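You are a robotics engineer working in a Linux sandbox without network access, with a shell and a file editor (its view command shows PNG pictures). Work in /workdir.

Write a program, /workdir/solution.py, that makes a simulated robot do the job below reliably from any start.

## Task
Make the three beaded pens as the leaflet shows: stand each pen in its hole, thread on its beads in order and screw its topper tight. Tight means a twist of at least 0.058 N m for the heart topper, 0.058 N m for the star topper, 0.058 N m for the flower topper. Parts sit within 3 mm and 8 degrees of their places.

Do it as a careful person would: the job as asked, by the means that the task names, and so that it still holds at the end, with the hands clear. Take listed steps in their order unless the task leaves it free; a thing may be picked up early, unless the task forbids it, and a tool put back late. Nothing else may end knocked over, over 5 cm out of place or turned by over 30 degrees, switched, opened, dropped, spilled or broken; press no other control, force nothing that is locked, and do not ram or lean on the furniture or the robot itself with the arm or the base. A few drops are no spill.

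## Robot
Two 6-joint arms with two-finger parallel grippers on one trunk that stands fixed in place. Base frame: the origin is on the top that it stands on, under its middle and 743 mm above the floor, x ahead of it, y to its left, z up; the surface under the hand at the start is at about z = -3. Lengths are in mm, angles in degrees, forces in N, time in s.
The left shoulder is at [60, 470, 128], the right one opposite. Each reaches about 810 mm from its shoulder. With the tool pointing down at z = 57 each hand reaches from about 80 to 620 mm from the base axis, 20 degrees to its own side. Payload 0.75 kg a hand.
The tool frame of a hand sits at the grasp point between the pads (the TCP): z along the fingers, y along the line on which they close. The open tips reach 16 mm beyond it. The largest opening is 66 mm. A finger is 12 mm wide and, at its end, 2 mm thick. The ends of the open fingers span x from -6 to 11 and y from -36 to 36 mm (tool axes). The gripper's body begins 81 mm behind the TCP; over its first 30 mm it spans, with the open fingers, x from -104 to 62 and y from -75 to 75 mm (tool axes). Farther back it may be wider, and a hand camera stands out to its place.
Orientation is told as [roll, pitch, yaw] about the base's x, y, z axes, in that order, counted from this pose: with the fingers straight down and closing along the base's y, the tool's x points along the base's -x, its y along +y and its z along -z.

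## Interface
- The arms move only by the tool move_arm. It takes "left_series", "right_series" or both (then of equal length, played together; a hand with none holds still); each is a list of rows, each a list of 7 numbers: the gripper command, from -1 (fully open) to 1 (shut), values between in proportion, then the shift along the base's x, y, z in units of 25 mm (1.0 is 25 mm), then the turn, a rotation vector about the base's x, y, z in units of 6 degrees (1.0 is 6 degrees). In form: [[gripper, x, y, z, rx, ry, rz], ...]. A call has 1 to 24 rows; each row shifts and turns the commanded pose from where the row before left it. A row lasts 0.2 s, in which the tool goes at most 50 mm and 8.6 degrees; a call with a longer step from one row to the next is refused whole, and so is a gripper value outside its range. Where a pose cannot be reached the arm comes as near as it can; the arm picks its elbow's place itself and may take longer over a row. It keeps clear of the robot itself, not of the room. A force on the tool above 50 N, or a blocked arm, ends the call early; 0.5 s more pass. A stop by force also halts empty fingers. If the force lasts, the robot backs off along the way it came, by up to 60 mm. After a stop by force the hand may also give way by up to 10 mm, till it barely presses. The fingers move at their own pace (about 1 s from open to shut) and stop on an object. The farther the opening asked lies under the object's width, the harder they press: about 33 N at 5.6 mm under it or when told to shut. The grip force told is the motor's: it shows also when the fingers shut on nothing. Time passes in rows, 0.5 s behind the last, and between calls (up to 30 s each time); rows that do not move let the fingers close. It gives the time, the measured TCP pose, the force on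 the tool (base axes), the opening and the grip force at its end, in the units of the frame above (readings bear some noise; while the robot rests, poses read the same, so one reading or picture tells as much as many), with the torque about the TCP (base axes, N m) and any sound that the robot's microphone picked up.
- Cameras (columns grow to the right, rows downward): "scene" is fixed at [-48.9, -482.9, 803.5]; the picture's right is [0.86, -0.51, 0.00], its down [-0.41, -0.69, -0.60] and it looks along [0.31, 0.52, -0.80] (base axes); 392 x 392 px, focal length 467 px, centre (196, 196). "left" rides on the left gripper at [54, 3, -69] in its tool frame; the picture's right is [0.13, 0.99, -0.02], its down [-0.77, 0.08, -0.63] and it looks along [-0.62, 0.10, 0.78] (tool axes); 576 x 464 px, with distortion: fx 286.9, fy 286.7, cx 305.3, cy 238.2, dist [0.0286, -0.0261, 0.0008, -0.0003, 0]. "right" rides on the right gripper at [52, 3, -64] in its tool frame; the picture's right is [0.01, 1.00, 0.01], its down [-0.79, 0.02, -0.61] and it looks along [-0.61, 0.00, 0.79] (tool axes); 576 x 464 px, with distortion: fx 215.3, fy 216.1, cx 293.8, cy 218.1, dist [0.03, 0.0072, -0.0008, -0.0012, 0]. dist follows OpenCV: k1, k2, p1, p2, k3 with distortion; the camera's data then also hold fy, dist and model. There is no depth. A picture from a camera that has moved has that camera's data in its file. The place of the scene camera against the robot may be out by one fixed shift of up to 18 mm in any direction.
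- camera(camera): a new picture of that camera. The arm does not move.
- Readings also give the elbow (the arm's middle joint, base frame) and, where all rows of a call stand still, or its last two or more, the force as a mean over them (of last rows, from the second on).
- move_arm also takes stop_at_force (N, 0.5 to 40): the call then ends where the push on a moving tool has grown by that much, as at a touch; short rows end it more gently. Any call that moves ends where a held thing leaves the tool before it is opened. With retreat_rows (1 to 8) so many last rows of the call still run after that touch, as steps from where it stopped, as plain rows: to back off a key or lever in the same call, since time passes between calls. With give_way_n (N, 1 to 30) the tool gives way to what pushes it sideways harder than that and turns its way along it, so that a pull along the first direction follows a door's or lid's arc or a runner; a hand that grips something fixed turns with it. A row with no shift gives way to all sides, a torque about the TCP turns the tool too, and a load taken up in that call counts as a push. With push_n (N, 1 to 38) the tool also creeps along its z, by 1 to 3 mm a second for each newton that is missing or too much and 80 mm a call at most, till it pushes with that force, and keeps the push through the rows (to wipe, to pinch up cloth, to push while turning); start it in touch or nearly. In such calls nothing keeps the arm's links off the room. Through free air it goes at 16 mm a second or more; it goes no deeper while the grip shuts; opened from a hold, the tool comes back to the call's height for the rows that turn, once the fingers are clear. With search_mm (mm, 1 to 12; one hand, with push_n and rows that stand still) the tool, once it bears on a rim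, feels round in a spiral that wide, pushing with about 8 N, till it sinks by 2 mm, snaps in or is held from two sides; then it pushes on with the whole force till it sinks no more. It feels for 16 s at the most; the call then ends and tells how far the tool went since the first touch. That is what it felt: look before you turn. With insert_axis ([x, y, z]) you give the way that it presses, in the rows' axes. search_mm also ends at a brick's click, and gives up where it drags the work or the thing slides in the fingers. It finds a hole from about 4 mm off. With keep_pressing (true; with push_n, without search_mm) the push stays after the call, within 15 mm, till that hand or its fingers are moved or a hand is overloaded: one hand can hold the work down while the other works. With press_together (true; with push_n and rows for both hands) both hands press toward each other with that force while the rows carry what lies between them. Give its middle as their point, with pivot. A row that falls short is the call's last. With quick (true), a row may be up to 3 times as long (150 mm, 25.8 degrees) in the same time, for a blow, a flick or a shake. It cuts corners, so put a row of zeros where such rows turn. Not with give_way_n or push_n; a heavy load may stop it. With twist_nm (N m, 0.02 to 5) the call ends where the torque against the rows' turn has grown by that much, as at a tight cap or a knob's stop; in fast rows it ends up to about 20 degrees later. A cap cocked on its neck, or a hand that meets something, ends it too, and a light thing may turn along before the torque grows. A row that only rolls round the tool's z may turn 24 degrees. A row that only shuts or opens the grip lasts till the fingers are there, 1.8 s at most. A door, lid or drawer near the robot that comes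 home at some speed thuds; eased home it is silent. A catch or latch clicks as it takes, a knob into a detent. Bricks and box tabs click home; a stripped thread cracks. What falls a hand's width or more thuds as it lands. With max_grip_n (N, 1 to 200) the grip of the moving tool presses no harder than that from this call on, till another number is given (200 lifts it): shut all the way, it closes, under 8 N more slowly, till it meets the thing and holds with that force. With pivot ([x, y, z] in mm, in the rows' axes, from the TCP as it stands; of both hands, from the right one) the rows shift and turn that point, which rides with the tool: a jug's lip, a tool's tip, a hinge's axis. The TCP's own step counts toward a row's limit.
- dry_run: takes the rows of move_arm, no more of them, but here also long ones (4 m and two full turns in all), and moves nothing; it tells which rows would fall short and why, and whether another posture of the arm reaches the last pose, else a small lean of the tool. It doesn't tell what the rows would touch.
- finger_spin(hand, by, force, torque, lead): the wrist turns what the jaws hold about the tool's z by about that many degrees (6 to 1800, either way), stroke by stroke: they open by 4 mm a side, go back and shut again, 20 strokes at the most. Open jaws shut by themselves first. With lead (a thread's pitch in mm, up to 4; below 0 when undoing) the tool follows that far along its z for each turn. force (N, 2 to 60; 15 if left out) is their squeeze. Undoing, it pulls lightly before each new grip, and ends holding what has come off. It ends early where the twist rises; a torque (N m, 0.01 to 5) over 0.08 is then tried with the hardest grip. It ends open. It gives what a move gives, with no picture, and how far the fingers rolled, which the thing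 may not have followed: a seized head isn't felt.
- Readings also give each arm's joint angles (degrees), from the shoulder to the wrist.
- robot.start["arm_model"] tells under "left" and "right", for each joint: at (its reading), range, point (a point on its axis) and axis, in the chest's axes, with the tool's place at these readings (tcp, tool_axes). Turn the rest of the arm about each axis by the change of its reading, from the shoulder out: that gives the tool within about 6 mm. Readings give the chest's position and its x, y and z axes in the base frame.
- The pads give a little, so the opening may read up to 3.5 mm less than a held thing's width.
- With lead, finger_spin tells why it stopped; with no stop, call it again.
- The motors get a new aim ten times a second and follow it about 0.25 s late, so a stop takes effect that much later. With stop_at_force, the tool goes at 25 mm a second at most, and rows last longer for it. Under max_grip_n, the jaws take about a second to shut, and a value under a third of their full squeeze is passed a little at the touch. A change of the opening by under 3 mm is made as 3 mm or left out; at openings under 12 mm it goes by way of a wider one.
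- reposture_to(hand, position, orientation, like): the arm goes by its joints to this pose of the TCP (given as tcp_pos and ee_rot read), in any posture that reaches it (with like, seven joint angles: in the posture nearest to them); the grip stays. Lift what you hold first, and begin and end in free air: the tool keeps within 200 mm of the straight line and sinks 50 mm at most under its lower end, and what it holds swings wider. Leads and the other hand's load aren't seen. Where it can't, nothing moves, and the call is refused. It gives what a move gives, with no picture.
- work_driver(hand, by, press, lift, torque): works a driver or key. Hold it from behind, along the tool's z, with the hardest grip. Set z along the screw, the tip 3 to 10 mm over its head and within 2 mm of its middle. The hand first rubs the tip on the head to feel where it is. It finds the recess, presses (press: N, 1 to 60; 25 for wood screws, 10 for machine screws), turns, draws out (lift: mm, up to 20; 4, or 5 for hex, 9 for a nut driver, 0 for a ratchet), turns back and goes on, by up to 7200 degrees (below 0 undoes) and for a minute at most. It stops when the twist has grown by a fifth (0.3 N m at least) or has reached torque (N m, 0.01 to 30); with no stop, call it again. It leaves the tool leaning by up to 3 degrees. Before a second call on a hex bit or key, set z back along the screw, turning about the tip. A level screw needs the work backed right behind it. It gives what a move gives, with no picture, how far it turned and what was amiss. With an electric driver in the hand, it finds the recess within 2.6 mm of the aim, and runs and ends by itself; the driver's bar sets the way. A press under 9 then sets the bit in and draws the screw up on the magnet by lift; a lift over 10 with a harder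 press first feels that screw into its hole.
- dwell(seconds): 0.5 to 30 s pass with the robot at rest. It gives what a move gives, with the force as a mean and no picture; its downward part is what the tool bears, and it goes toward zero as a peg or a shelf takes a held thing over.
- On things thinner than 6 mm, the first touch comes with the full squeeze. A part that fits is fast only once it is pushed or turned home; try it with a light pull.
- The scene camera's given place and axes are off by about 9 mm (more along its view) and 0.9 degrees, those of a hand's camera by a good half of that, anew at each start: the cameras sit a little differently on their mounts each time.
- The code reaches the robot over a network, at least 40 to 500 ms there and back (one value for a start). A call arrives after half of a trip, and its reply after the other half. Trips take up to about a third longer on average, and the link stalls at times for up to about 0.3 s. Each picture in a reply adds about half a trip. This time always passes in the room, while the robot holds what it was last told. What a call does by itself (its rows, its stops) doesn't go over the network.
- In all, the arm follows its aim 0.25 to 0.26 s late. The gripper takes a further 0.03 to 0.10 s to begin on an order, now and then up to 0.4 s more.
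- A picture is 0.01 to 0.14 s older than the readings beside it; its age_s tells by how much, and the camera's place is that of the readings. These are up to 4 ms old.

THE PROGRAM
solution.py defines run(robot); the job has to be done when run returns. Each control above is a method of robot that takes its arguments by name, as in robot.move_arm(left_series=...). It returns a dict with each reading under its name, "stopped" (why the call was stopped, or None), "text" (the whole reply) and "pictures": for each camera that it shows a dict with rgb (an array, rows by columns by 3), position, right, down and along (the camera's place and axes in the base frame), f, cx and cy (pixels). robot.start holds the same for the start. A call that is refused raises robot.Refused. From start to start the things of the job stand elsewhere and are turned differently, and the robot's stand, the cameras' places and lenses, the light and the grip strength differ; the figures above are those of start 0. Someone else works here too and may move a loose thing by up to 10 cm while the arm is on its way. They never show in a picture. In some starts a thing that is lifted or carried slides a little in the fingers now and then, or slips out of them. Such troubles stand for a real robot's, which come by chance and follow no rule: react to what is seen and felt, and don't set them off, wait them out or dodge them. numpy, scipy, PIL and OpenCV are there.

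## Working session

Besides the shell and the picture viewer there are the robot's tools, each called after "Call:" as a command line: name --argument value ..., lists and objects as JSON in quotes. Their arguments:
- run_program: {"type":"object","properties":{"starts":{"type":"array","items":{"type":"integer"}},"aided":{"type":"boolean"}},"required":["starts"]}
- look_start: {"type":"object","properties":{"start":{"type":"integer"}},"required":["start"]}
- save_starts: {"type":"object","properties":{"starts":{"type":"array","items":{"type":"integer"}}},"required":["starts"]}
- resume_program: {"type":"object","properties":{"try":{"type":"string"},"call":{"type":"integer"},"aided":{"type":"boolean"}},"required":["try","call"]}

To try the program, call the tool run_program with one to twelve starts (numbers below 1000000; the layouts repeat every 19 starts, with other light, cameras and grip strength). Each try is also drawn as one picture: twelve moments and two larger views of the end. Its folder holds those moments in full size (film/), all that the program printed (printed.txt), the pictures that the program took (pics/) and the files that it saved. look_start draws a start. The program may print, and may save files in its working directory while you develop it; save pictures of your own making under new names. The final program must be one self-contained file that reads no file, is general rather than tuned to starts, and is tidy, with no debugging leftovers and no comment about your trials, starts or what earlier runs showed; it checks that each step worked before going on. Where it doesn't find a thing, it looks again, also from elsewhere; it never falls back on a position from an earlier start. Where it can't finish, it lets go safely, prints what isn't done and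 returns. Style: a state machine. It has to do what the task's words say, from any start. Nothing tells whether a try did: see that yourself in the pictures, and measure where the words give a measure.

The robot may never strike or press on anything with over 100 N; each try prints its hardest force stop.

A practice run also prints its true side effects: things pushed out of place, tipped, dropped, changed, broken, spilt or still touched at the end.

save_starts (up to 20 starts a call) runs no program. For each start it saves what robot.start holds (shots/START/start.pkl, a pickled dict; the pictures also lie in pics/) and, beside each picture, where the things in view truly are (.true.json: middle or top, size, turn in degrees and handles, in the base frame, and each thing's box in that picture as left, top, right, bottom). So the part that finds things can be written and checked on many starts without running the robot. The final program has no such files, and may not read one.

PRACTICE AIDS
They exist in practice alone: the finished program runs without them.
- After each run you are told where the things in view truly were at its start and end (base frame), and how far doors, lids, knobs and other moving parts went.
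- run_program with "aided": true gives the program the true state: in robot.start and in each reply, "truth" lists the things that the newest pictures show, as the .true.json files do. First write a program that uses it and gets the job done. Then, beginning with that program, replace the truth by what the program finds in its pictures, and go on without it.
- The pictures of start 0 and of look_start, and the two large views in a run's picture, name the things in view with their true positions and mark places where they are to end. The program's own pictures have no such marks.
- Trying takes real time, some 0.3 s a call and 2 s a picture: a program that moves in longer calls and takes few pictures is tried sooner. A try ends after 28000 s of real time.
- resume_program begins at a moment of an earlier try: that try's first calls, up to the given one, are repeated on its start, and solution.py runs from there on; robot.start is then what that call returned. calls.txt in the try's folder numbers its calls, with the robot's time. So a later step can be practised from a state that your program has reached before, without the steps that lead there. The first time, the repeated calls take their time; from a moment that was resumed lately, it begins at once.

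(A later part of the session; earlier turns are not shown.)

```bash
cd /workdir && cat src/80_job.py
```

```text
# --------------------------------------------------------------------------- the job

# Where the left hand looks round from: x, y, z and heading, pitch and lean in degrees. The right hand mirrors it.
LOOKOUTS = np.array([
    (250, 350, 250, 0, -10, 0), (390, 330, 280, 0, -3, 0), (400, 170, 285, 0, -5, -15), (370, 30, 265, 0, -3, -30),
    (290, 40, 200, 0, 15, -20), (290, 70, 200, -20, 50, 0), (260, 150, 200, -40, 20, 0), (200, 60, 210, 0, -15, -10),
    (150, 220, 210, 10, -18, 0), (250, 200, 130, -50, 0, 0), (310, 200, 150, -90, 10, 0), (300, 100, 150, -70, 35, 0),
    (330, 50, 140, -5, 30, -10), (290, 100, 150, 25, 10, -15), (280, 250, 170, -30, 30, 20)], float)


class State(Enum):
    SURVEY = auto()         # calibrate the arms, find the stand and the leaflet
    READ = auto()           # read the colours off the leaflet
    INVENTORY = auto()      # find the parts
    CHOOSE = auto()         # pick the next step
    LOCATE = auto()         # look closely at the part
    SEEK = auto()           # search for a part that is not where it was
    TAKE = auto()
    SET_DOWN = auto()       # lay the part where it can be taken better
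    FIT = auto()
    CHECK = auto()          # see that the part sits in its place
    TIGHTEN = auto()
    FACE = auto()           # see that the topper looks to the front
    RECOVER = auto()        # get the hands clear after a setback
    REVIEW = auto()         # find the stand anew
    FINISH = auto()
    DONE = auto()


class Build:
    """One pen in the making."""

    KINDS = (Pen, Bead, Bead, Bead, Topper)
    PATIENCE = 14       # setbacks in one step after which the pen is left as it is

    def __init__(self, hole, colours):
        self.hole, self.colours, self.parts = hole, colours, []
        self.tight = self.facing = False
        self.setbacks = 0

    @property
    def pen(self):
        return self.parts[0]

    @property
    def seat(self):
        return self.pen if self.parts else self.hole

    @property
    def complete(self):
        return len(self.parts) == len(self.KINDS)

    def needs(self, part):
        level = len(self.parts)
        return not part.fitted_in and isinstance(part, self.KINDS[level]) and part.colour == self.colours[level]

    def add(self, part):
        part.fitted_in = self.seat
        self.parts.append(part)
        self.pen.beads = self.parts[1:4]
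        self.pen.put(self.pen.frame)

    def left_to_do(self):
        names = [str(kind(colour, 1.0)) for kind, colour in zip(self.KINDS, self.colours)]
        return ([f"fit the {name}" for name in names[len(self.parts):]] + [f"tighten the {names[-1]}"] * (not self.tight)
                + [f"turn the {names[-1]} to the front"] * (not self.facing))


class Job:
    """The state machine. Each state is the method of its name, which returns the next state."""

    def __init__(self, robot):
        self.body = Body(robot)
        self.arms = self.body.arms
        self.calibration = Calibration(self.arms)
        self.scene = self.planner = None
        self.builds, self.build, self.part = [], None, None
        self.tried_tools, self.detours, self.surveys = [], 0, 0
        self.unchecked = self.stand_in_doubt = False

    def run(self, state=State.SURVEY):
        while state is not State.DONE:
            try:
                state = getattr(self, state.name.lower())()
            except (Setback, ValueError, cv2.error) as setback:
                print(f"{state.name.lower()}: {setback}")
                self.stand_in_doubt = isinstance(setback, SeatLost) and state is not State.REVIEW
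                state = self.after_setback()

    def after_setback(self):
        if not self.build:
            return State.SURVEY if self.surveys < 3 else State.FINISH
        self.build.setbacks += 1
        return State.RECOVER if self.build.setbacks < Build.PATIENCE + 6 else State.FINISH

    @property
    def carrier(self):
        return next((arm for arm in self.arms if arm.load), None)

    def survey(self):
        elsewhere = self.surveys * np.array([-20, 25, 25, 0, 8, 0])
        self.surveys += 1
        for arm in self.arms:
            arm.set_aim(arm.rest)
        for arm in self.arms:
            for lookout in (LOOKOUTS + elsewhere) * np.resize([1, arm.outward], 6):
                q = arm.solve(pose(tool_axes(*lookout[3:] * DEG), lookout[:3]))
                if np.isfinite(q).all():
                    arm.move([q])
                    self.calibration.add(arm.look())
            arm.move([arm.rest])
        self.calibration.solve()
        views = self.calibration.views
        kit = Kit(views)
        levelling = kit.level()
        for arm in self.arms:
            arm.base = levelling @ arm.base
        for view in views:
            view.locate()
            view.hiding = Room(boxes=[kit.stand_box(-1.5)])
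        for arm in self.arms:
            kit.tune_colours(arm, views)
        self.scene = Scene(self.arms, kit, Leaflet(apply(levelling, self.calibration.points), kit), clutter(kit, views))
        self.planner = Planner(self.scene)
        return State.READ

    def read(self):
        scene, leaflet = self.scene, self.scene.leaflet
        recipe = leaflet.read(self.calibration.views)
        if not recipe:
            points = apply(leaflet.frame, np.c_[leaflet.FINISHED[:, 2], np.full(3, 15)])
            closer = scene.two_views(points, wish=lambda toward: 5 * angle_between(toward, leaflet.frame[:3, 2]))
            recipe = leaflet.read(self.calibration.views + closer, 24 * DEG)
        if not recipe:
            raise Setback("the leaflet's colours are not clear")
        self.builds = [Build(Hole(scene.kit, index), colours) for index, colours in enumerate(recipe)]
        return State.INVENTORY

    def inventory(self):
        scene, kit = self.scene, self.scene.kit
        chart = Chart(kit, self.calibration.views)
        for kind, colours in ((Pen, PEN_COLOURS), (Bead, BEAD_COLOURS), (Topper, TOPPER_COLOURS)):
            for part in [kind(colour, kit.scale) for colour in colours]:
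                part.frame, part.last_seen = chart.find(part, scene.room()), kit.frame[:3, 3]
                scene.parts.append(part)
                if kind is Pen and part.frame is not None and part.middle[2] > kit.board + 10:
                    scene.balls.append(part.cradle_balls())
        return State.CHOOSE

    def choose(self):
        """Takes the leaflet's steps in their order, each for all three pens; a loose topper is tightened at once."""
        builds = [build for build in self.builds[::-1] if build.left_to_do() and build.setbacks < Build.PATIENCE]
        if not builds:
            return State.FINISH
        self.unchecked = False
        build = self.build = min(builds, key=lambda build: (build.tight or not build.complete, len(build.parts)))
        if build.complete:
            self.part = build.parts[-1]
            return State.FACE if build.tight else State.TIGHTEN
        spares = sorted(filter(build.needs, self.scene.parts),
                        key=lambda part: np.inf if part.frame is None else norm(part.middle - build.hole.middle))
        self.part = spares[build.setbacks // 5 % len(spares)]
        return State.SEEK if self.part.frame is None else State.LOCATE

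    def locate(self):
        scene, part = self.scene, self.part
        points = part.middle + part.BULK * np.r_[0.7 * ring(4), [0.5 * EZ]]
        views = scene.two_views(points, wish=part.aspect, without=[part])
        for rise in (30, 30, 45, 25, None):
            frame, score = part.refound([view.amended(balls=scene.part_balls([part])) for view in views], part.SPREAD)
            if score < part.LIKELY - 0.06:
                part.lose()
                raise Setback(f"the {part} is no longer where it was")
            part.frame = part.fitted(part.righted(frame, views), views, part.SPREAD)[0]
            if part.axis_seen(views) or not rise:
                break
            views.append(scene.new_view(points, views, rising(rise), without=[part]))
        scene.refresh_near(part, views)
        return State.TAKE

    def seek(self):
        scene, part = self.scene, self.part
        chart = Chart(scene.kit)
        spot = np.append(part.last_seen[:2], scene.kit.floor(part.last_seen))
        while spot is not None and len(chart.views) < 40:
            arm = scene.turn_to(self.arms, spot[None] + 10 * EZ, rising(65), (260, 210, 320))
            if arm:
                chart.add(scene.look(arm))
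                glimpse = chart.find(part, scene.room(), 0.4)
                if glimpse is not None:
                    point = part.at(part.MIDDLE, glimpse)
                    part.frame = Chart(scene.kit, scene.two_views(point[None])).find(part, scene.room())
                    if part.frame is not None:
                        return State.LOCATE
                    chart.rule_out(point)
            spot = chart.blank(part.last_seen, scene.room())
        self.build.setbacks += 4
        self.unchecked = True
        raise Setback(f"the {part} is nowhere to be seen")

    def take(self):
        part, seat, planner = self.part, self.build.seat, self.planner
        grasp, cost = planner.direct(part, seat, self.tried_tools)
        then = State.FIT
        if cost > 6 + 3 * (self.detours + len(self.tried_tools)):
            other = planner.detour(part, seat, [planner.grasps(arm, part, self.tried_tools) for arm in self.arms])[0]
            grasp, then = (other, State.SET_DOWN) if other else (grasp, then)
        if not grasp:
            raise Setback(f"no hand can get at the {part}")
        self.tried_tools.append(grasp.tool)
        pick_up(self.scene, part, grasp)
        self.tried_tools = []
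        return then

    def set_down(self):
        scene, arm, part = self.scene, self.carrier, self.part
        self.detours += 1
        self.build.setbacks += 1
        scene.park(scene.other(arm))
        part.frame = arm.tool @ arm.hold
        frame = self.planner.detour(part, self.build.seat, [[present_grasp(arm)]])[1]
        if frame is None:
            raise Setback(f"there is no place to set the {part} down")
        tool = frame @ inverse(arm.hold)
        tool = shifted(tool, EZ * max(0.5 - scene.ground().clearance(moved_balls(tool, hand_balls(arm.opening))), 0))
        scene.go(arm, arm.solve(shifted(tool, HOVER * EZ)))
        arm.way_out = HOVER * EZ
        arm.slide(tool, 4)
        arm.check_load()
        arm.load, part.frame = None, frame
        arm.withdraw()
        return State.CHOOSE

    def fit(self):
        arm, seat = self.carrier, self.build.seat
        tool = self.planner.placing(self.part, seat, [present_grasp(arm)])[1]
        if tool is None:
            return State.SET_DOWN
        Fitting(self.scene, arm, seat).run(tool)
        self.unchecked, arm.load, arm.way_out = True, None, -BACK_OFF * arm.tool[:3, 2]
        arm.withdraw()
        return State.CHECK

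    def seen_on_seat(self):
        """Looks at the pen in the making and refits it. Tells whether the part at hand is on it."""
        scene, build, part, seat = self.scene, self.build, self.part, self.build.seat
        part.frame = part.seated(seat)[0]
        views = scene.two_views(part.middle + np.outer([-20, 0, 20], EZ), wish=rising(28), without=[part, *build.parts])
        for thing, own in ((build.hole, []), (seat, build.parts[:4]))[:1 + bool(build.parts)]:
            thing.track([view.amended(balls=scene.part_balls(own)) for view in views])
        views = [view.amended(balls=scene.part_balls([part, seat])) for view in views]
        part.frame, score = part.refound(views, part.SPREAD / 2, part.seated(seat))
        return score > part.STAYED + 0.1 and norm(across(part.middle - seat.at(seat.MOUTH), seat.axis)) < 6

    def check(self):
        build, part = self.build, self.part
        if not self.seen_on_seat():
            part.lose()
            self.unchecked = False
            raise Setback(f"the {part} is not in its place")
        build.add(part)
        if not build.complete:
            build.setbacks = 0
        self.detours = 0
        return State.CHOOSE

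    def tighten(self):
        scene, build, pen, topper = self.scene, self.build, self.build.pen, self.part
        turner, tool = self.planner.screwing(pen, topper)
        holder = scene.other(turner)
        scene.park(turner)
        holder.open(BARREL_OPENING)
        scene.go(holder, holder.solve(drawn_back(tool)))
        holder.way_out = -BACK_OFF * tool[:3, 2]
        holder.slide(tool, 4)
        if not holder.shut_on(2 * pen.RADIUS * pen.scale, Turning.CLUTCH[0]):
            raise Setback(f"the fingers have missed the {pen}")
        if not self.seen_on_seat():
            build.parts.pop().lose()
            raise Setback(f"the {topper} has come off")
        turning = Turning(scene, turner, topper)
        twist = turning.tighten(holder, pen)
        print(f"the {topper} is tight at {twist:.2f} N m")
        build.tight, build.setbacks = True, 0
        holder.withdraw()
        turning.face(scene.kit.frame[:3, 0])
        turner.withdraw()
        scene.park(turner)
        return State.CHOOSE

    def face(self):
        scene, build, topper = self.scene, self.build, self.part
        if not self.seen_on_seat():
            raise Setback(f"the {topper} is not in its place")
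        build.facing = abs(off_front(topper.frame[:3, 1], scene.kit.frame[:3, 0])) < 4 * DEG
        if not build.facing:
            build.setbacks += 3
            for arm in self.planner.turners(topper)[:1]:
                scene.park(scene.other(arm))
                turning = Turning(scene, arm, topper)
                turning.grip()
                turning.face(scene.kit.frame[:3, 0])
                arm.withdraw()
        return State.CHOOSE

    def recover(self):
        arm, build, part = self.carrier, self.build, self.part
        if arm and not arm.has_load():
            arm.load, part.frame = None, arm.tool @ arm.hold
            part.lose()
            self.unchecked = norm(across(part.last_seen - build.hole.middle, EZ)) < 20
        for arm in sorted(self.arms, key=lambda arm: -arm.tool[2, 3]):
            arm.withdraw()
        if self.stand_in_doubt:
            return State.REVIEW
        if self.carrier:
            return State.FIT if build.setbacks % 3 and build.setbacks < Build.PATIENCE else State.SET_DOWN
        return State.CHECK if self.unchecked and build.setbacks < Build.PATIENCE else State.CHOOSE

    def review(self):
        scene, stand = self.scene, self.builds[1].hole
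        fitted, before = [part for build in self.builds for part in build.parts], stand.frame
        if self.carrier:
            scene.park(self.carrier)
        views = scene.two_views(stand.middle + 100 * ring(6), wish=rising(60), distances=(290, 250, 340), without=fitted)
        stand.track(views, stand.carried_off(views))
        for part in fitted:
            part.frame = stand.frame @ inverse(before) @ part.frame
        self.stand_in_doubt = False
        return State.RECOVER

    def finish(self):
        for arm in self.arms:
            try:
                arm.withdraw()
                arm.let_go()
                if self.scene:
                    self.scene.park(arm)
            except Setback as setback:
                print(f"finish: {setback}")
        left = [task for build in self.builds for task in build.left_to_do()] if self.builds else ["all three pens"]
        print(f"not done: {', '.join(left)}" if left else "all three pens are done")
        return State.DONE


def run(robot):
    Job(robot).run()
```

```bash
cd /workdir && cat src/75_hands.py
```

```text
# --------------------------------------------------------------------------- handling parts

def checked_from_above(scene, arm, part):
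    """Refits a part to the picture of the hand that is about to grip it; it must not have moved."""
    view = scene.look(arm).amended(balls=scene.part_balls([part]))
    outline = part.outline(part.frame, view, [part.body])
    if view.sees(outline.points[outline.seen]).mean() > 0.4:
        def slid(values):
            return shifted(turned(part.frame, about(2, values[2]), part.middle), [*values[:2], 0])

        fit = Fit([view], lambda values, view: part.outline(slid(values), view), [0.7, 0.7, 0.04], (5, 3, 1.5))
        if fit.share * part.match(slid(fit.values), [view]) < 0.12 or norm(fit.values[:2]) > 3:
            raise Setback(f"the {part} is no longer where it was")
        part.frame = slid(fit.values)


def pick_up(scene, part, grasp):
    arm = grasp.arm
    scene.park(scene.other(arm))
    arm.open(grasp.opening)
    scene.go(arm, arm.solve(shifted(grasp.tool, HOVER * EZ)))
    before = part.frame
    checked_from_above(scene, arm, part)
    frame = part.frame @ inverse(before) @ grasp.frame
    tool = shifted(grasp.tool, part.middle - part.at(part.MIDDLE, before))
    arm.way_out = HOVER * EZ
    arm.settle(tool, 1.1)
    if arm.miss(tool) > 3:
        raise Setback(f"the fingers do not get down to the {part}")
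    if not arm.shut_on(grasp.width, part.GRIP):
        raise Setback(f"the fingers have missed the {part}")
    hold = inverse(arm.tool) @ frame
    pinched = apply(hold @ inverse(grasp.hold), PINCH)
    arm.load, arm.hold, arm.held_width = part, part.squared(shifted(hold, -EY * pinched[1])), arm.opening
    arm.withdraw()
    arm.check_load()


def present_grasp(arm):
    return Grasp(arm, arm.tool @ arm.hold, arm.hold, arm.opening, arm.opening, 0.0)


class Fitting:
    """Brings the part in one hand onto its seat while the other hand's camera looks on."""

    START, GATE = 14.0, 2.5     # heights over the seat at which the part is lined up and at which its aim is checked

    def __init__(self, scene, arm, seat):
        self.scene, self.arm, self.part, self.seat, self.watcher = scene, arm, arm.load, seat, None
        self.first_hold, self.bias = arm.hold, np.zeros(3)

    def run(self, tool):
        arm, part = self.arm, self.part
        self.scene.park(self.scene.other(arm))
        self.scene.go(arm, arm.solve(shifted(tool, 20 * EZ)))
        self.place_watcher(tool)
        self.gauge()
        arm.way_out = (part.PUSHED + self.START) * EZ
        biases = itertools.cycle(np.r_[[np.zeros(3)], 1.2 * ring(3)])
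        for _ in range(7):
            arm.slide(self.lined_up(-self.START, True))
            arm.settle(self.lined_up(-self.GATE))
            if self.gauge()[1] > 1.1 or self.slant() > part.SLANT:
                continue
            arm.slide(self.lined_up(part.PUSHED), 2)
            depth, aside = self.gauge()
            if depth > part.ENOUGH and aside < part.PLAY:
                return arm.slide(arm.tool)
            arm.slide(shifted(arm.tool, (max(depth, 0) + self.START) * EZ))
            self.bias = next(biases)
        raise Setback(f"the {part} does not go onto its seat")

    def place_watcher(self, tool):
        arm, part, seat = self.arm, self.part, self.seat
        entry = part.at(part.ENTRY, arm.tool @ arm.hold)
        own_side = unit(across(apply(arm.tool, arm.eye[:3, 3]) - entry, EZ))
        deep = shifted(tool, -part.PUSHED * EZ)
        swept = arm_balls(arm, arm.solve(np.array([deep, drawn_back(deep)])), hand_balls(arm.opening + RELEASE))
        self.watcher = self.scene.turn_to(
            [self.scene.other(arm)], entry + np.outer(part.WATCHED, EZ),
            lambda toward: rising(part.WATCHED_FROM)(toward) + 8 * (unit(across(toward, EZ)) @ own_side) ** 4,
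            without=[seat], more=swept + [0, 0, 0, 8])

    def sight_part(self):
        """Refits the part to new pictures from both hands, which are returned in agreement with each other."""
        arm, part = self.arm, self.part
        arm.check_load()
        views = [self.scene.look(each) for each in (arm, self.watcher) if each]
        part.frame = arm.tool @ self.first_hold
        frame, score = part.refound(views, part.SPREAD / 4, arm.tool @ slipped(self.first_hold))
        if score < part.STAYED:
            raise Setback(f"the {part} is not to be seen in the fingers")
        if norm(part.at(part.ENTRY, frame) - part.at(part.ENTRY)) > 1.5:
            part.frame, self.first_hold = frame, inverse(arm.tool) @ frame

        def outline(values, view):
            return part.outline(part.nudged(part.frame, values), view).shifted(values[6:] * (view.arm is not arm))

        values = Fit(views, outline, [*part.SPREAD / 5, 0.4, 0.4, 0.4], (4, 2.5, 1.5)).values
        part.frame = part.nudged(part.frame, values)
        arm.hold = inverse(arm.tool) @ part.frame
        return [view.amended(-values[6:] * (view.arm is not arm)) for view in views]

    def gauge(self):
        """Refits part and seat to new pictures. Returns how deep the part is on the seat and how far off its line."""
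        part, seat = self.part, self.seat
        views = self.sight_part()
        seat.track([view.amended(balls=[part.balls(), *self.scene.part_balls([seat, *seat.beads])]) for view in views])
        entry = part.at(part.ENTRY) - seat.at(seat.MOUTH) - self.bias
        return -entry @ seat.axis, norm(across(entry, seat.axis))

    def slant(self):
        return angle_between(self.arm.tool[:3, :3] @ self.arm.hold[:3, 2], self.seat.axis)

    def lined_up(self, depth, upright=False):
        """The tool's pose with the part at a depth on the seat's line, turned along that line if upright."""
        part, seat = self.part, self.seat
        axes = (self.arm.tool @ self.arm.hold)[:3, :3]
        if upright and self.slant() > 15 * DEG:
            raise Setback(f"the {part} has turned in the fingers")
        if upright and self.slant() > part.SLANT / 3:
            axes = swing(axes[:, 2], seat.axis) @ axes
        entry = seat.at(seat.MOUTH) + self.bias - depth * seat.axis
        return pose(axes, entry - axes[:, 2] * part.ENTRY * part.scale) @ inverse(self.arm.hold)


def slipped(hold):
    """The ways in which a part may sit after it has slid between the pads."""
    x, z, angles = np.array(list(itertools.product(np.arange(-6, 7, 3), np.arange(-6, 7, 3), np.arange(-24, 25, 4)))).T
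    return pose(about(1, angles * DEG), PINCH + np.c_[x, 0 * x, z]) @ shifted(hold, -PINCH)


class Turning:
    """One hand over a topper, turning it by its faces."""

    OPENING, STROKE = 44.0, np.pi
    TIGHT = 0.1             # N m over the wrist's own friction: well above what is asked
    CLUTCH = (17, 25, 200)  # the holding hand's grips in N, tried in turn; the barrel slips in them before the thread suffers

    def __init__(self, scene, arm, topper):
        self.arm, self.topper, self.sign = arm, topper, arm.links.signs[5]
        arm.open(self.OPENING)
        scene.go(arm, arm.eased(self.posture(), 0.8 * HOVER * EZ))
        checked_from_above(scene, arm, topper)
        self.q = self.posture()
        arm.way_out = 0.8 * HOVER * EZ
        arm.settle(arm.forward(self.q))
        if arm.miss(arm.forward(self.q)) > 3:
            raise Setback(f"the fingers do not get down round the {topper}")

    def posture(self):
        q = Planner.over(self.arm, self.topper)
        if q is None:
            raise Setback(f"the {self.arm.side} arm cannot reach over the {self.topper}")
        return q

    def room_ahead(self):
        """How far the wrist can still roll clockwise."""
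        return self.arm.links.high[5] - 5 * DEG - self.sign * (self.q - self.arm.offsets)[5]

    def roll(self, angle, press=0.0):
        """Rolls the wrist clockwise, leaning on the topper as if to push it down by press, and tells the twist."""
        arm = self.arm
        lean = np.nan_to_num(arm.solve(arm.forward(self.q) @ pose(place=press * EZ), 0) - self.q)
        shares = np.linspace(0, 1, int(abs(angle) / (8 * DEG)) + 2)
        arm.follow(self.q + lean + np.outer(shares, self.sign * angle * ROLL))
        self.q = self.q + self.sign * angle * ROLL
        return arm.twist

    def grip(self):
        if not self.arm.shut_on(2 * self.topper.LYING * self.topper.scale):
            raise Setback(f"the fingers have missed the {self.topper}")

    def regrip(self):
        self.arm.open(self.OPENING)
        self.roll(-self.STROKE)
        self.grip()

    def tighten(self, holder, pen):
        """Turns stroke by stroke till the twist shows that the topper is tight."""
        if self.room_ahead() < self.STROKE:
            self.grip()
            self.roll(self.room_ahead(), 1.0)
            self.arm.open(self.OPENING)
            self.roll(-self.STROKE)
        friction = np.mean([self.roll(self.STROKE / 10) for _ in range(10)])
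        twists = []
        for force, strokes in zip(self.CLUTCH, (15, 3, 3)):
            if not holder.shut_on(2 * pen.RADIUS * pen.scale, force):
                raise Setback(f"the fingers have lost the {pen}")
            for _ in range(strokes):
                self.regrip()
                for _ in range(5):
                    twists.append(self.roll(self.STROKE / 5, 1.0) - friction)
                    if len(twists) > 3 and np.median(twists[-4:]) > self.TIGHT:
                        return np.median(twists[-4:])
        raise Setback(f"the {self.topper} does not get tight")

    def face(self, front):
        """Turns the topper, and its pen with it, till its faces look to the front."""
        angle = off_front(self.arm.tool[:3, 1], front)
        if abs(self.q[5] - self.arm.offsets[5] + self.sign * angle) > self.arm.links.high[5] - 5 * DEG:
            angle -= np.copysign(np.pi, angle)
        self.roll(angle)


def off_front(normal, front):
    """The least clockwise turn, seen from above, that lays a face's normal along the line of front."""
    return (np.arctan2(np.cross(front, normal)[2], front @ normal) + np.pi / 2) % np.pi - np.pi / 2
```

```bash
cd /workdir && cat src/50_parts.py
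```

```text
# --------------------------------------------------------------------------- the parts

def best_views(views, point, count):
    """A few of the views that show the surroundings of a point: sharp ones, from different sides."""
    around = point + np.r_[12 * ring(6), [[0, 0, 0]]]
    worth = np.array([view.arm.clarity * view.sees(around).mean() ** 3 / view.grain(point) for view in views])
    sides = unit([view.place - point for view in views])
    chosen = []
    while len(chosen) < count and worth.max() > 0.01:
        best = worth.argmax()
        chosen.append(views[best])
        worth = worth * np.minimum(0.2 + angle_between(sides, sides[best]) / (40 * DEG), 1)
        worth[best] = 0
    return chosen


class Hold(NamedTuple):
    """Ways to pinch a part at one point."""

    point: np.ndarray
    closings: np.ndarray    # lines on which the fingers may close
    width: float
    costs: np.ndarray


class Part:
    """A loose part. The z axis of its frame points up once it is fitted."""

    BALLS = np.zeros((0, 4))    # its rough shape
    MIDDLE = 0.0                # height of the middle of its coloured body
    LYING = 0.0                 # height of its axis where it lies on a surface
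    SPREAD = np.zeros(6)        # how far a first guess at its frame may be off
    BULK = 17.0                 # rough radius of its coloured body
    LIKELY, STAYED = 0.48, 0.35     # the least scores at which it counts as found, and as still in its place
    FOLD = 1                    # how often its body looks the same in a turn about its y axis
    ENTRY = 0.0                 # height of the end that meets its seat
    PUSHED, ENOUGH = 0.0, 0.0   # how far it is led onto its seat, and from how far on it may be let go
    PLAY, SLANT = 0.0, 0.0      # how far off the seat's line and direction it may be there
    WATCHED, WATCHED_FROM = (), 0   # heights over that end to watch meanwhile, and the elevation to do so from
    GRIP = 200                  # the most squeeze in N with which it is carried

    def __init__(self, colour, scale):
        self.colour, self.scale, self.frame = colour, scale, None
        self.fitted_in = None   # the seat that it is on
        self.last_seen = None

    def __str__(self):
        return f"{self.colour} {type(self).__name__.lower()}"

    @property
    def axis(self):
        return self.frame[:3, 2]

    @property
    def middle(self):
        return self.at(self.MIDDLE)

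    def at(self, height, frame=None):
        return apply(self.frame if frame is None else frame, EZ * height * self.scale)

    def balls(self, frame=None):
        return moved_balls(self.frame if frame is None else frame, self.BALLS * self.scale)

    def body(self, eye):
        """The outer edges of its coloured body, in its own frame and size."""
        raise NotImplementedError

    def metal(self, eye):
        """The outer edges of its metal piece."""
        return []

    def details(self, eye):
        """Further edges that help a close fit."""
        return []

    def outline(self, frames, view, pieces=None):
        eye = eye_in(frames, self.scale, view)
        edges = [edge for piece in pieces or (self.body, self.metal, self.details) for edge in piece(eye)]
        return Outline.joined(edges).placed(frames, self.scale)

    def nudged(self, frames, values):
        """Frames shifted, and turned about the part's middle."""
        middle = pose(place=EZ * self.MIDDLE * self.scale)
        return nudged(frames @ middle, values) @ inverse(middle)

    def resting(self, spot):
        """The ways in which it may rest with its middle over a spot of a surface."""
        axes = about(2, np.arange(0, 360, 15) * DEG) @ about(0, 90 * DEG)
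        return pose(axes, spot + (EZ * self.LYING - axes[..., 2] * self.MIDDLE) * self.scale)

    def holds(self):
        """The ways to pinch it as it lies."""
        raise NotImplementedError

    def ways_up(self):
        """The frames that describe it equally well."""
        return [self.frame]

    def laid_flat(self):
        """Its axes after the least turn with which it rests on a level surface."""
        raise NotImplementedError

    def axis_seen(self, views):
        """Whether the views show which way it points."""
        return self.match(self.frame, views, 1.3, self.metal) > 0.42

    def aspect(self, toward):
        """How poorly a camera in each of some directions would show how it lies."""
        return rising(50)(toward)

    def seated(self, seat):
        """The frames that it may have on a seat."""
        raise NotImplementedError

    def squared(self, hold):
        """Its frame in the tool's once the pads have pressed it straight."""
        return hold

    def lose(self):
        self.last_seen = self.last_seen if self.frame is None else self.middle
        self.frame = self.fitted_in = None

    def match(self, frames, views, step=1.3, piece=None):
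        """For each of some frames, how well the views show the body, or another piece, there; 0 to 1."""
        total, count = 0.0, 0.0
        for view in views:
            points, outward, seen, paints = self.outline(frames, view, [piece or self.body])
            offset = outward * max(step, 1.7 * view.grain(points.reshape(-1, 3)[0]))
            inner, outer = view.colours(view.project(points - offset)), view.colours(view.project(points + offset))
            score = view.likeness(inner, paints) * (0.2 + 0.8 * ramp(contrast(inner, outer), 0.08, 0.12))
            score = score * (1 - 0.6 * view.likeness(outer, paints) * (paints > PAINT["white"]))
            visible = view.sees(points)
            total = total + np.sum(seen * np.where(visible, score, 0.1), -1)
            count = count + np.sum(seen * np.where(visible, 1, 0.3), -1)
        return total / np.maximum(count, 1)

    def distinct(self, frames, count):
        """The first few frames that differ clearly from each other."""
        balls, chosen, left = self.balls(frames), [], np.arange(len(frames))
        while len(left) and len(chosen) < count:
            chosen.append(left[0])
            left = left[norm(balls[left] - balls[left[0]]).max(-1) > 6]
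        return frames[chosen]

    def search(self, frames, views, spread):
        """The frames near some first guesses that suit the body best, by a narrowing random search."""
        rng = np.random.default_rng(0)
        frames = self.distinct(frames[np.argsort(-self.match(frames, views, 2.2))], 6)
        for narrowing in 0.62 ** np.arange(5):
            steps = rng.normal(size=(len(frames), 30, 6)) * spread * narrowing
            steps[:, 0] = 0
            tried = self.nudged(np.repeat(frames, 30, 0), steps.reshape(-1, 6))
            scores = self.match(tried, views, max(2.2 * narrowing, 0.9)).reshape(-1, 30)
            frames = tried[np.arange(len(frames)) * 30 + scores.argmax(1)][np.argsort(-scores.max(1))]
        return self.distinct(frames, 2)

    def fitted(self, frame, views, spread, pieces=None):
        """A frame after a fit to the edges, and how well it then suits the views."""
        fit = Fit(views, lambda values, view: self.outline(self.nudged(frame, values), view, pieces),
                  spread, (3, 2, 1.5))
        frame = self.nudged(frame, fit.values)
        return frame, float(np.sqrt(fit.share * self.match(frame, views)))

    def righted(self, frame, views):
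        """Of the frames in which the body looks the same, the one that suits the rest of the part."""
        twins = self.nudged(frame, np.outer(np.arange(self.FOLD), [0, 0, 0, 0, 2 * np.pi / self.FOLD, 0]))
        places = [self.outline(twin, views[0], [self.metal]).points.mean(0) for twin in twins]
        return twins[np.argmax([self.match(twin, best_views(views, place, 5), 1.3, self.metal)
                                for twin, place in zip(twins, places)])]

    def found(self, guesses, views):
        """Its frame near some first guesses, and how well that suits the views."""
        close = best_views(views, self.at(self.MIDDLE, guesses[0]), 4)
        if not close:
            return guesses[0], 0.0
        frame, score = max((self.fitted(frame, close, self.SPREAD, [self.body])
                            for frame in self.search(guesses, close, self.SPREAD)), key=lambda result: result[1])
        return self.fitted(self.righted(frame, views), close, self.SPREAD) if score > 0.3 else (frame, score)

    def refound(self, views, spread, guesses=None):
        """Its frame after a small move, and how well that suits the views."""
        stayed = self.fitted(self.frame, views, spread)
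        starts = self.search(self.frame[None] if guesses is None else guesses, views, spread)
        moved = max((self.fitted(frame, views, spread) for frame in starts), key=lambda result: result[1])
        return moved if moved[1] > stayed[1] + 0.02 else stayed


class Seat(Part):
    """Something on which other parts are fitted."""

    MOUTH = 0.0             # height at which they meet it
    WOBBLE = np.zeros(6)    # how far it moves at a touch

    def put(self, frame):
        """Sets its frame, and the frames of what goes with it."""
        raise NotImplementedError

    def swayed(self):
        """The frames into which a touch may have brought it."""
        raise NotImplementedError

    def track(self, views, guesses=None):
        frame, score = self.refound(views, self.WOBBLE, self.swayed() if guesses is None else guesses)
        if score < self.STAYED:
            raise SeatLost(f"the {self} is not where it was")
        self.put(frame)


class Hole(Seat):
    """A hole of the stand, as a pen's seat. The frame lies in its mouth and moves with the stand."""

    DEPTH, MOUTH, STAYED = 36.0, 0.0, 0.54
    WOBBLE = np.array([2, 2, 1e-6, 1e-6, 1e-6, 0.02])
    BALLS = ball_row(-100 * EY, 100 * EY, 0, 3)

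    def __init__(self, kit, index):
        self.kit, self.offset = kit, pose(place=EY * (1 - index) * HOLE_PITCH * kit.scale)
        self.colour, self.scale, self.beads = "any", kit.scale, []

    def __str__(self):
        return "stand"

    @property
    def frame(self):
        return self.kit.frame @ self.offset

    def put(self, frame):
        self.kit.frame = frame @ inverse(self.offset)

    def body(self, eye):
        middle = self.offset[:3, 3] / self.scale
        return [stand_outline(eye + middle).shifted(-middle)]

    def swayed(self):
        return self.nudged(self.frame, np.random.default_rng(0).normal(size=(60, 6)) * self.WOBBLE
                           * np.linspace(0, 2, 60)[:, None])

    def carried_off(self, views):
        """The likeliest frames after the stand has been moved a long way."""
        steps = np.array(list(itertools.product(range(-110, 111, 5), range(-112, 113, 7), [0])))
        sets = [self.frame @ pose(about(2, angle * DEG), steps) for angle in range(-45, 46, 3)]
        scores = np.concatenate([self.match(frames, views, 4.5) for frames in sets])
        return np.concatenate(sets)[np.argsort(-scores)[:30]]


class Pen(Seat):
    """The frame lies at the writing tip. A standing pen is the seat of its beads and its topper."""

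    CONE, BARREL, COLLAR, LENGTH = 11.0, 79.0, 82.0, 142.3      # heights at which its pieces end
    RADIUS, ROD_RADIUS = 6.0, 1.5
    MIDDLE, LYING, CRADLED, FOLD = 45.0, RADIUS, 15.0, 2
    SPREAD = np.array([3, 3, 14, 0.08, 0.08, 1e-6])
    BALLS = np.r_[[[0, 0, 3, 3]], ball_row(13 * EZ, 77 * EZ, RADIUS, 12), ball_row(85 * EZ, 141 * EZ, 1.8, 12)]
    PUSHED, ENOUGH, PLAY, SLANT = 23.0, 15.0, 4.0, 3 * DEG
    WATCHED, WATCHED_FROM = (3, 15, 30, 45), 28
    MOUTH, WOBBLE = LENGTH, np.array([1, 1, 0.1, 0.02, 0.02, 1e-6])

    def __init__(self, colour, scale):
        super().__init__(colour, scale)
        self.beads = []

    def bead_height(self, level):
        return self.COLLAR + Bead.HEIGHT * (level + 0.5)

    def riding(self, height):
        """The frame of something on the rod."""
        return self.frame @ pose(place=EZ * height * self.scale)

    def put(self, frame):
        self.frame = frame
        for level, bead in enumerate(self.beads):
            bead.frame = self.riding(self.bead_height(level))

    def seated(self, hole):
        leans = np.array(list(itertools.product(np.linspace(-3, 3, 11) * DEG, repeat=2)))
        half = pose(place=-EZ * Hole.DEPTH / 2 * self.scale)
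        return hole.frame @ half @ pose(turn(np.c_[leans, 0 * leans[:, 0]])) @ half

    def swayed(self):
        return self.seated(self.fitted_in)

    def cradle_balls(self):
        """Balls round the two cradles that it lies in."""
        side = unit(np.cross(self.axis, EZ))
        return np.concatenate([ball_row(self.at(height) - EZ * drop - 7 * side, self.at(height) - EZ * drop + 7 * side, 4.5, 3)
                               for height in (20.5, 72) for drop in (2, 9)])

    def body(self, eye):
        near = dot(ring(12), unit(eye * [1, 1, 0])) > 0.4
        foot = Hole.DEPTH if self.fitted_in else self.CONE
        edges = [flanks(eye, np.linspace(foot + 2, self.BARREL - 3, 12), self.RADIUS, self.colour),
                 circle(eye, self.CONE * EZ, self.RADIUS, 12, -99 * EZ, self.colour).only(near & (not self.fitted_in)),
                 circle(eye, self.BARREL * EZ, self.RADIUS, 12, 99 * EZ, self.colour).only(near & (not self.beads))]
        for level, bead in enumerate(self.beads):
            edge = bead.body(eye - self.bead_height(level) * EZ)[0]
            free = (np.abs(edge.outward[..., 2]) < 0.5) | (edge.outward[..., 2] > 0) & (bead is self.beads[-1])
            edges.append(edge.shifted(self.bead_height(level) * EZ).only(free))
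        return edges

    def metal(self, eye):
        bare = self.bead_height(len(self.beads) - 0.5) + 2
        return [flanks(eye, np.arange(self.LENGTH - 1, bare, -2.5), self.ROD_RADIUS)]

    def holds(self):
        rolls = np.array([0, -20, 20]) * DEG
        closings = turn(np.outer(rolls, self.axis)) @ unit(np.cross(self.axis, EZ))
        return [Hold(self.at(height), closings, 2 * self.RADIUS * self.scale, 2 * np.abs(rolls) + cost)
                for height, cost in ((54, 0), (48, 0.3), (62, 0.3))]

    def laid_flat(self):
        return swing(self.axis, across(self.axis + 1e-3 * EX, EZ)) @ self.frame[:3, :3]

    def squared(self, hold):
        return turned(hold, swing(hold[:3, 2], across(hold[:3, 2], EY)), PINCH)

    def resting(self, spot):
        return np.r_[super().resting(spot), super().resting(spot + EZ * (self.CRADLED - self.LYING) * self.scale)]


class Bead(Part):
    """The frame lies in the middle."""

    RADIUS, HEIGHT, WIDTH = 9.85, 18.0, 19.0
    LYING, BULK, LIKELY = 9.2, RADIUS, 0.62
    SPREAD = np.array([3, 3, 3, 1e-6, 1e-6, 1e-6])
    BALLS = np.array([[0, 0, 0, RADIUS]])
    ENTRY, PUSHED, ENOUGH, PLAY, SLANT = -HEIGHT / 2, 12.0, 7.0, 3.8, 9 * DEG
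    WATCHED, WATCHED_FROM = (-30, -12, -1, 3, 9), 38

    def body(self, eye):
        toward, near = unit(eye), self.RADIUS / np.maximum(norm(eye), 20)[..., None]
        side = unit(np.cross(toward, [0.53, 0.31, 0.79]))
        spokes = ring(28)[:, :1] * side + ring(28)[:, 1:2] * np.cross(toward, side)
        outward = toward * near + spokes * np.sqrt(1 - near ** 2)
        return [Outline.of(self.RADIUS * outward, outward, True, self.colour)]

    def resting(self, spot):
        return pose(place=spot + EZ * self.LYING * self.scale)[None]

    def holds(self):
        level = ring(16)[:8] @ about(2, np.arctan2(self.axis[1], self.axis[0])).T
        closings = unit(np.concatenate([level + rise * EZ for rise in (0, -0.25, 0.25)]))
        closings = closings[np.abs(closings @ self.axis) < 0.4]
        return [Hold(self.middle, closings, self.WIDTH * self.scale,
                     3 * np.abs(closings @ self.axis) + 2 * np.abs(closings[:, 2]))]

    def ways_up(self):
        return [self.frame, self.frame @ pose(about(0, np.pi))]

    def laid_flat(self):
        return self.frame[:3, :3]

    def bore_evidence(self, middle, bores, views):
        """How strongly the views speak for a dark mouth at the ends of each of some bores, or against it."""
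        side = unit(np.cross(bores, [0.53, 0.31, 0.79]))
        spokes = ring(12)[:, :1] * side[:, None] + ring(12)[:, 1:2] * np.cross(bores, side)[:, None]
        total = np.zeros(len(bores))
        for view in views:
            toward = unit(view.place - middle)
            ends = (bores * np.sign(bores @ toward)[:, None])[:, None]
            within, around = (middle + self.scale * (height * ends + radius * spokes)
                              for height, radius in ((9.0, 2.2), (8.6, 4.7)))
            dark, light = (norm(view.colours(view.project(points))) for points in (within, around))
            darkness = np.tanh(4 - 4 * dark / np.maximum(light, 0.02))
            seen = ramp(unit(around - middle) @ toward, 0.25, 0.2) * view.sees(around) * view.sees(within)
            total += np.mean(seen * (darkness - 0.2), 1) * ramp(np.abs(bores @ toward), 0.25, 0.2)
        return total

    def axis_seen(self, views):
        return self.bore_evidence(self.middle, self.axis[None], views)[0] > 0.45

    def aspect(self, toward):
        return 0.6 * rising(45)(toward) + 3 * np.maximum(0.75 - np.abs(toward @ self.axis), 0)

    def seated(self, pen):
        return pen.riding(np.arange(pen.bead_height(len(pen.beads)), pen.LENGTH + 10, 3)[:, None])

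    def refound(self, views, spread, guesses=None):
        """Its bore is taken to lie as before unless the views clearly say otherwise."""
        frame, score = super().refound(views, spread, guesses)
        bores = np.r_[[EZ], dome(1500)] @ self.frame[:3, :3].T
        evidence = self.bore_evidence(frame[:3, 3], bores, views) - 0.15 * angle_between(bores, self.axis)
        bore = self.axis
        if evidence.max() > max(evidence[0], 0.1) + 0.15:
            bore = np.exp(evidence / 0.03) * (bores @ bores[evidence.argmax()] > 0.95) @ bores
        return pose(swing(self.axis, bore) @ self.frame[:3, :3], frame[:3, 3]), score

    def righted(self, frame, views):
        """On a level surface it stands on an end, or else its bore leans far."""
        middle, bores = frame[:3, 3], dome(1500)
        evidence = self.bore_evidence(middle, bores, best_views(views, middle, 8))
        agreement = bores @ bores[evidence.argmax()]
        bore = unit(np.exp(evidence / 0.05) * agreement * (np.abs(agreement) > 0.95) @ bores)
        return pose(swing(EZ, EZ if bore[2] > 0.96 else bore), middle)


def heart_shape():
    t = np.linspace(0, 2 * np.pi, 40, endpoint=False)
    t = t + 0.38 * np.sin(2 * t) * np.abs(np.cos(t))
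    rise = 13 * np.cos(t) - 5 * np.cos(2 * t) - 2 * np.cos(3 * t) - np.cos(4 * t)
    return np.c_[13.6 * np.sin(t) ** 3, 0 * t, 22.9 + 0.85 * rise]


def star_shape():
    corners = ring(10)[:, [1, 2, 0]] * np.resize([14.8, 7.5], (10, 1)) + 21 * EZ
    return np.linspace(corners, np.roll(corners, -1, 0), 4, endpoint=False, axis=1).reshape(-1, 3)


def flower_shape():
    petals = 8.9 + 4.45 * np.abs(np.cos(np.arange(48) * np.pi / 8))
    return ring(48)[:, [1, 2, 0]] * petals[:, None] + 22.5 * EZ


class Topper(Part):
    """The frame lies in the socket's mouth; its y axis is at right angles to the faces."""

    SOCKET, SOCKET_RADIUS, LYING = 8.5, 5.4, 6.0
    SPREAD = np.array([2.5, 2.5, 2.5, 0.2, 0.15, 0.15])
    PUSHED, ENOUGH, PLAY, SLANT = 6.0, 2.2, 2.2, 5 * DEG
    WATCHED, WATCHED_FROM = (-3, 3, 10), 18
    RESTS, SEATED = 4.0, 5.0    # how far the rod is in the socket before the thread takes, and at the end
    # By colour: name, the face's outline, its middle and fold, and half the thickness.
    KINDS = {"red": ("heart", heart_shape(), 22.0, 1, 5.85),
             "yellow": ("star", star_shape(), 21.0, 5, 5.4),
             "orange": ("flower", flower_shape(), 22.5, 6, 5.4)}

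    def __init__(self, colour, scale):
        super().__init__(colour, scale)
        self.name, self.corners, self.MIDDLE, self.FOLD, self.half_thickness = self.KINDS[colour]
        following = np.roll(self.corners, -1, 0)
        self.edge, self.tangents = (self.corners + following) / 2, unit(following - self.corners)
        self.normals = np.cross(self.tangents, EY)
        spokes = self.corners - self.MIDDLE * EZ
        self.bearings, self.reaches = np.arctan2(spokes[:, 0], spokes[:, 2]), norm(spokes)
        rim_balls = self.corners[::4] - 5 * unit(spokes[::4])
        self.BALLS = np.r_[ball_row(5.5 * EZ, self.MIDDLE * EZ, 5.8, 3), np.c_[rim_balls, [5.5] * len(rim_balls)]]

    def __str__(self):
        return f"{self.name} topper"

    def passes(self, eye, points):
        """Whether the camera's rays through points pass the body by."""
        rays = eye - points
        slope = rays / np.where(np.abs(rays[..., 1:2]) < 1, 1, rays[..., 1:2])
        free = True
        for y in np.linspace(-1, 1, 4) * self.half_thickness:
            spot = points + slope * (y - points[..., 1:2]) - self.MIDDLE * EZ
            reach = np.interp(np.arctan2(spot[..., 0], spot[..., 2]), self.bearings, self.reaches, period=2 * np.pi)
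            free = free & (np.hypot(spot[..., 0], spot[..., 2]) > reach)
        return free

    def body(self, eye):
        turned_to = dot(self.normals, eye - self.edge) > 0
        face = np.where(turned_to == (eye[..., 1] > 0), -1, 1)[..., None] * EY
        points = self.edge + face * self.half_thickness
        ends = ((turned_to != np.roll(turned_to, 1, -1)) & (self.reaches > 11) & (self.corners[:, 2] > 12)
                & (np.abs(unit(eye)[..., 1]) < 0.75))
        return [rim(eye, points, self.tangents, self.normals + face,
                    self.passes(eye, points + 0.8 * self.normals), self.colour),
                rim(eye, self.corners, EY, self.normals + np.roll(self.normals, 1, 0), ends, self.colour)]

    def metal(self, eye):
        mouth = (dot(ring(12), eye) > 0) != (eye[..., 2] < 0)
        edges = [flanks(eye, np.linspace(1, self.SOCKET - 1.5, 4), self.SOCKET_RADIUS, "brass"),
                 circle(eye, 0, self.SOCKET_RADIUS, 12, -EZ, "brass").only(mouth)]
        return [edge.only(self.passes(eye, edge.points)) for edge in edges]

    def details(self, eye):
        points = self.edge + np.sign(eye[..., 1:2]) * EY * self.half_thickness
        seen = (dot(self.normals, unit(eye - self.edge)) > 0.25) & (np.abs(unit(eye)[..., 1]) > 0.3)
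        return [rim(eye, points, self.tangents, self.normals, seen)]

    def resting(self, spot):
        frames = np.r_[super().resting(spot), pose(about(2, np.arange(0, 180, 20) * DEG), spot)]
        return np.concatenate([shifted(frames, step) for step in [np.zeros(3), *(3.5 * ring(6))]])

    def holds(self):
        holds = [Hold(self.at(self.MIDDLE + 1), self.frame[None, :3, 1], 2 * self.LYING * self.scale, np.zeros(1))]
        corners = np.r_[self.corners, np.outer(np.linspace(-1, 1, 7), self.SOCKET_RADIUS * EX)]
        for slant, distance in itertools.product(np.arange(-75, 91, 15) * DEG, (-4.5, 0, 4.5)):
            chord = pose(about(1, slant), self.MIDDLE * EZ) @ pose(place=distance * EZ)
            along, _, aside = apply(inverse(chord), corners).T
            along, aside = along[np.abs(aside) < 9], aside[np.abs(aside) < 9]
            touches = [aside[np.abs(along - end) < 0.25] for end in (along.min(), along.max())]
            off_line = max(max(touch.min(), -touch.max(), 0) for touch in touches)
            if off_line < 2.8:
                point = apply(self.frame, apply(chord, EX * (along.min() + along.max()) / 2) * self.scale)
                holds.append(Hold(point, (self.frame @ chord)[None, :3, 0], np.ptp(along) * self.scale,
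                                  np.full(1, (2.0 if slant else 0.5) + 0.6 * off_line)))
        return [hold for hold in holds if abs(hold.closings[0, 2]) < 0.6]

    def seated(self, pen):
        return pen.riding(pen.LENGTH - self.RESTS) @ pose(about(2, np.arange(0, 180, 10) * DEG))

    def laid_flat(self):
        face = self.frame[:3, 1]
        return swing(self.axis if self.axis[2] > 0.8 else face * np.copysign(1, face[2]), EZ) @ self.frame[:3, :3]

    def squared(self, hold):
        face = hold[:3, 1]
        return turned(hold, swing(face, EY * face[1] if abs(face[1]) > 0.7 else across(face, EY)), PINCH)
```

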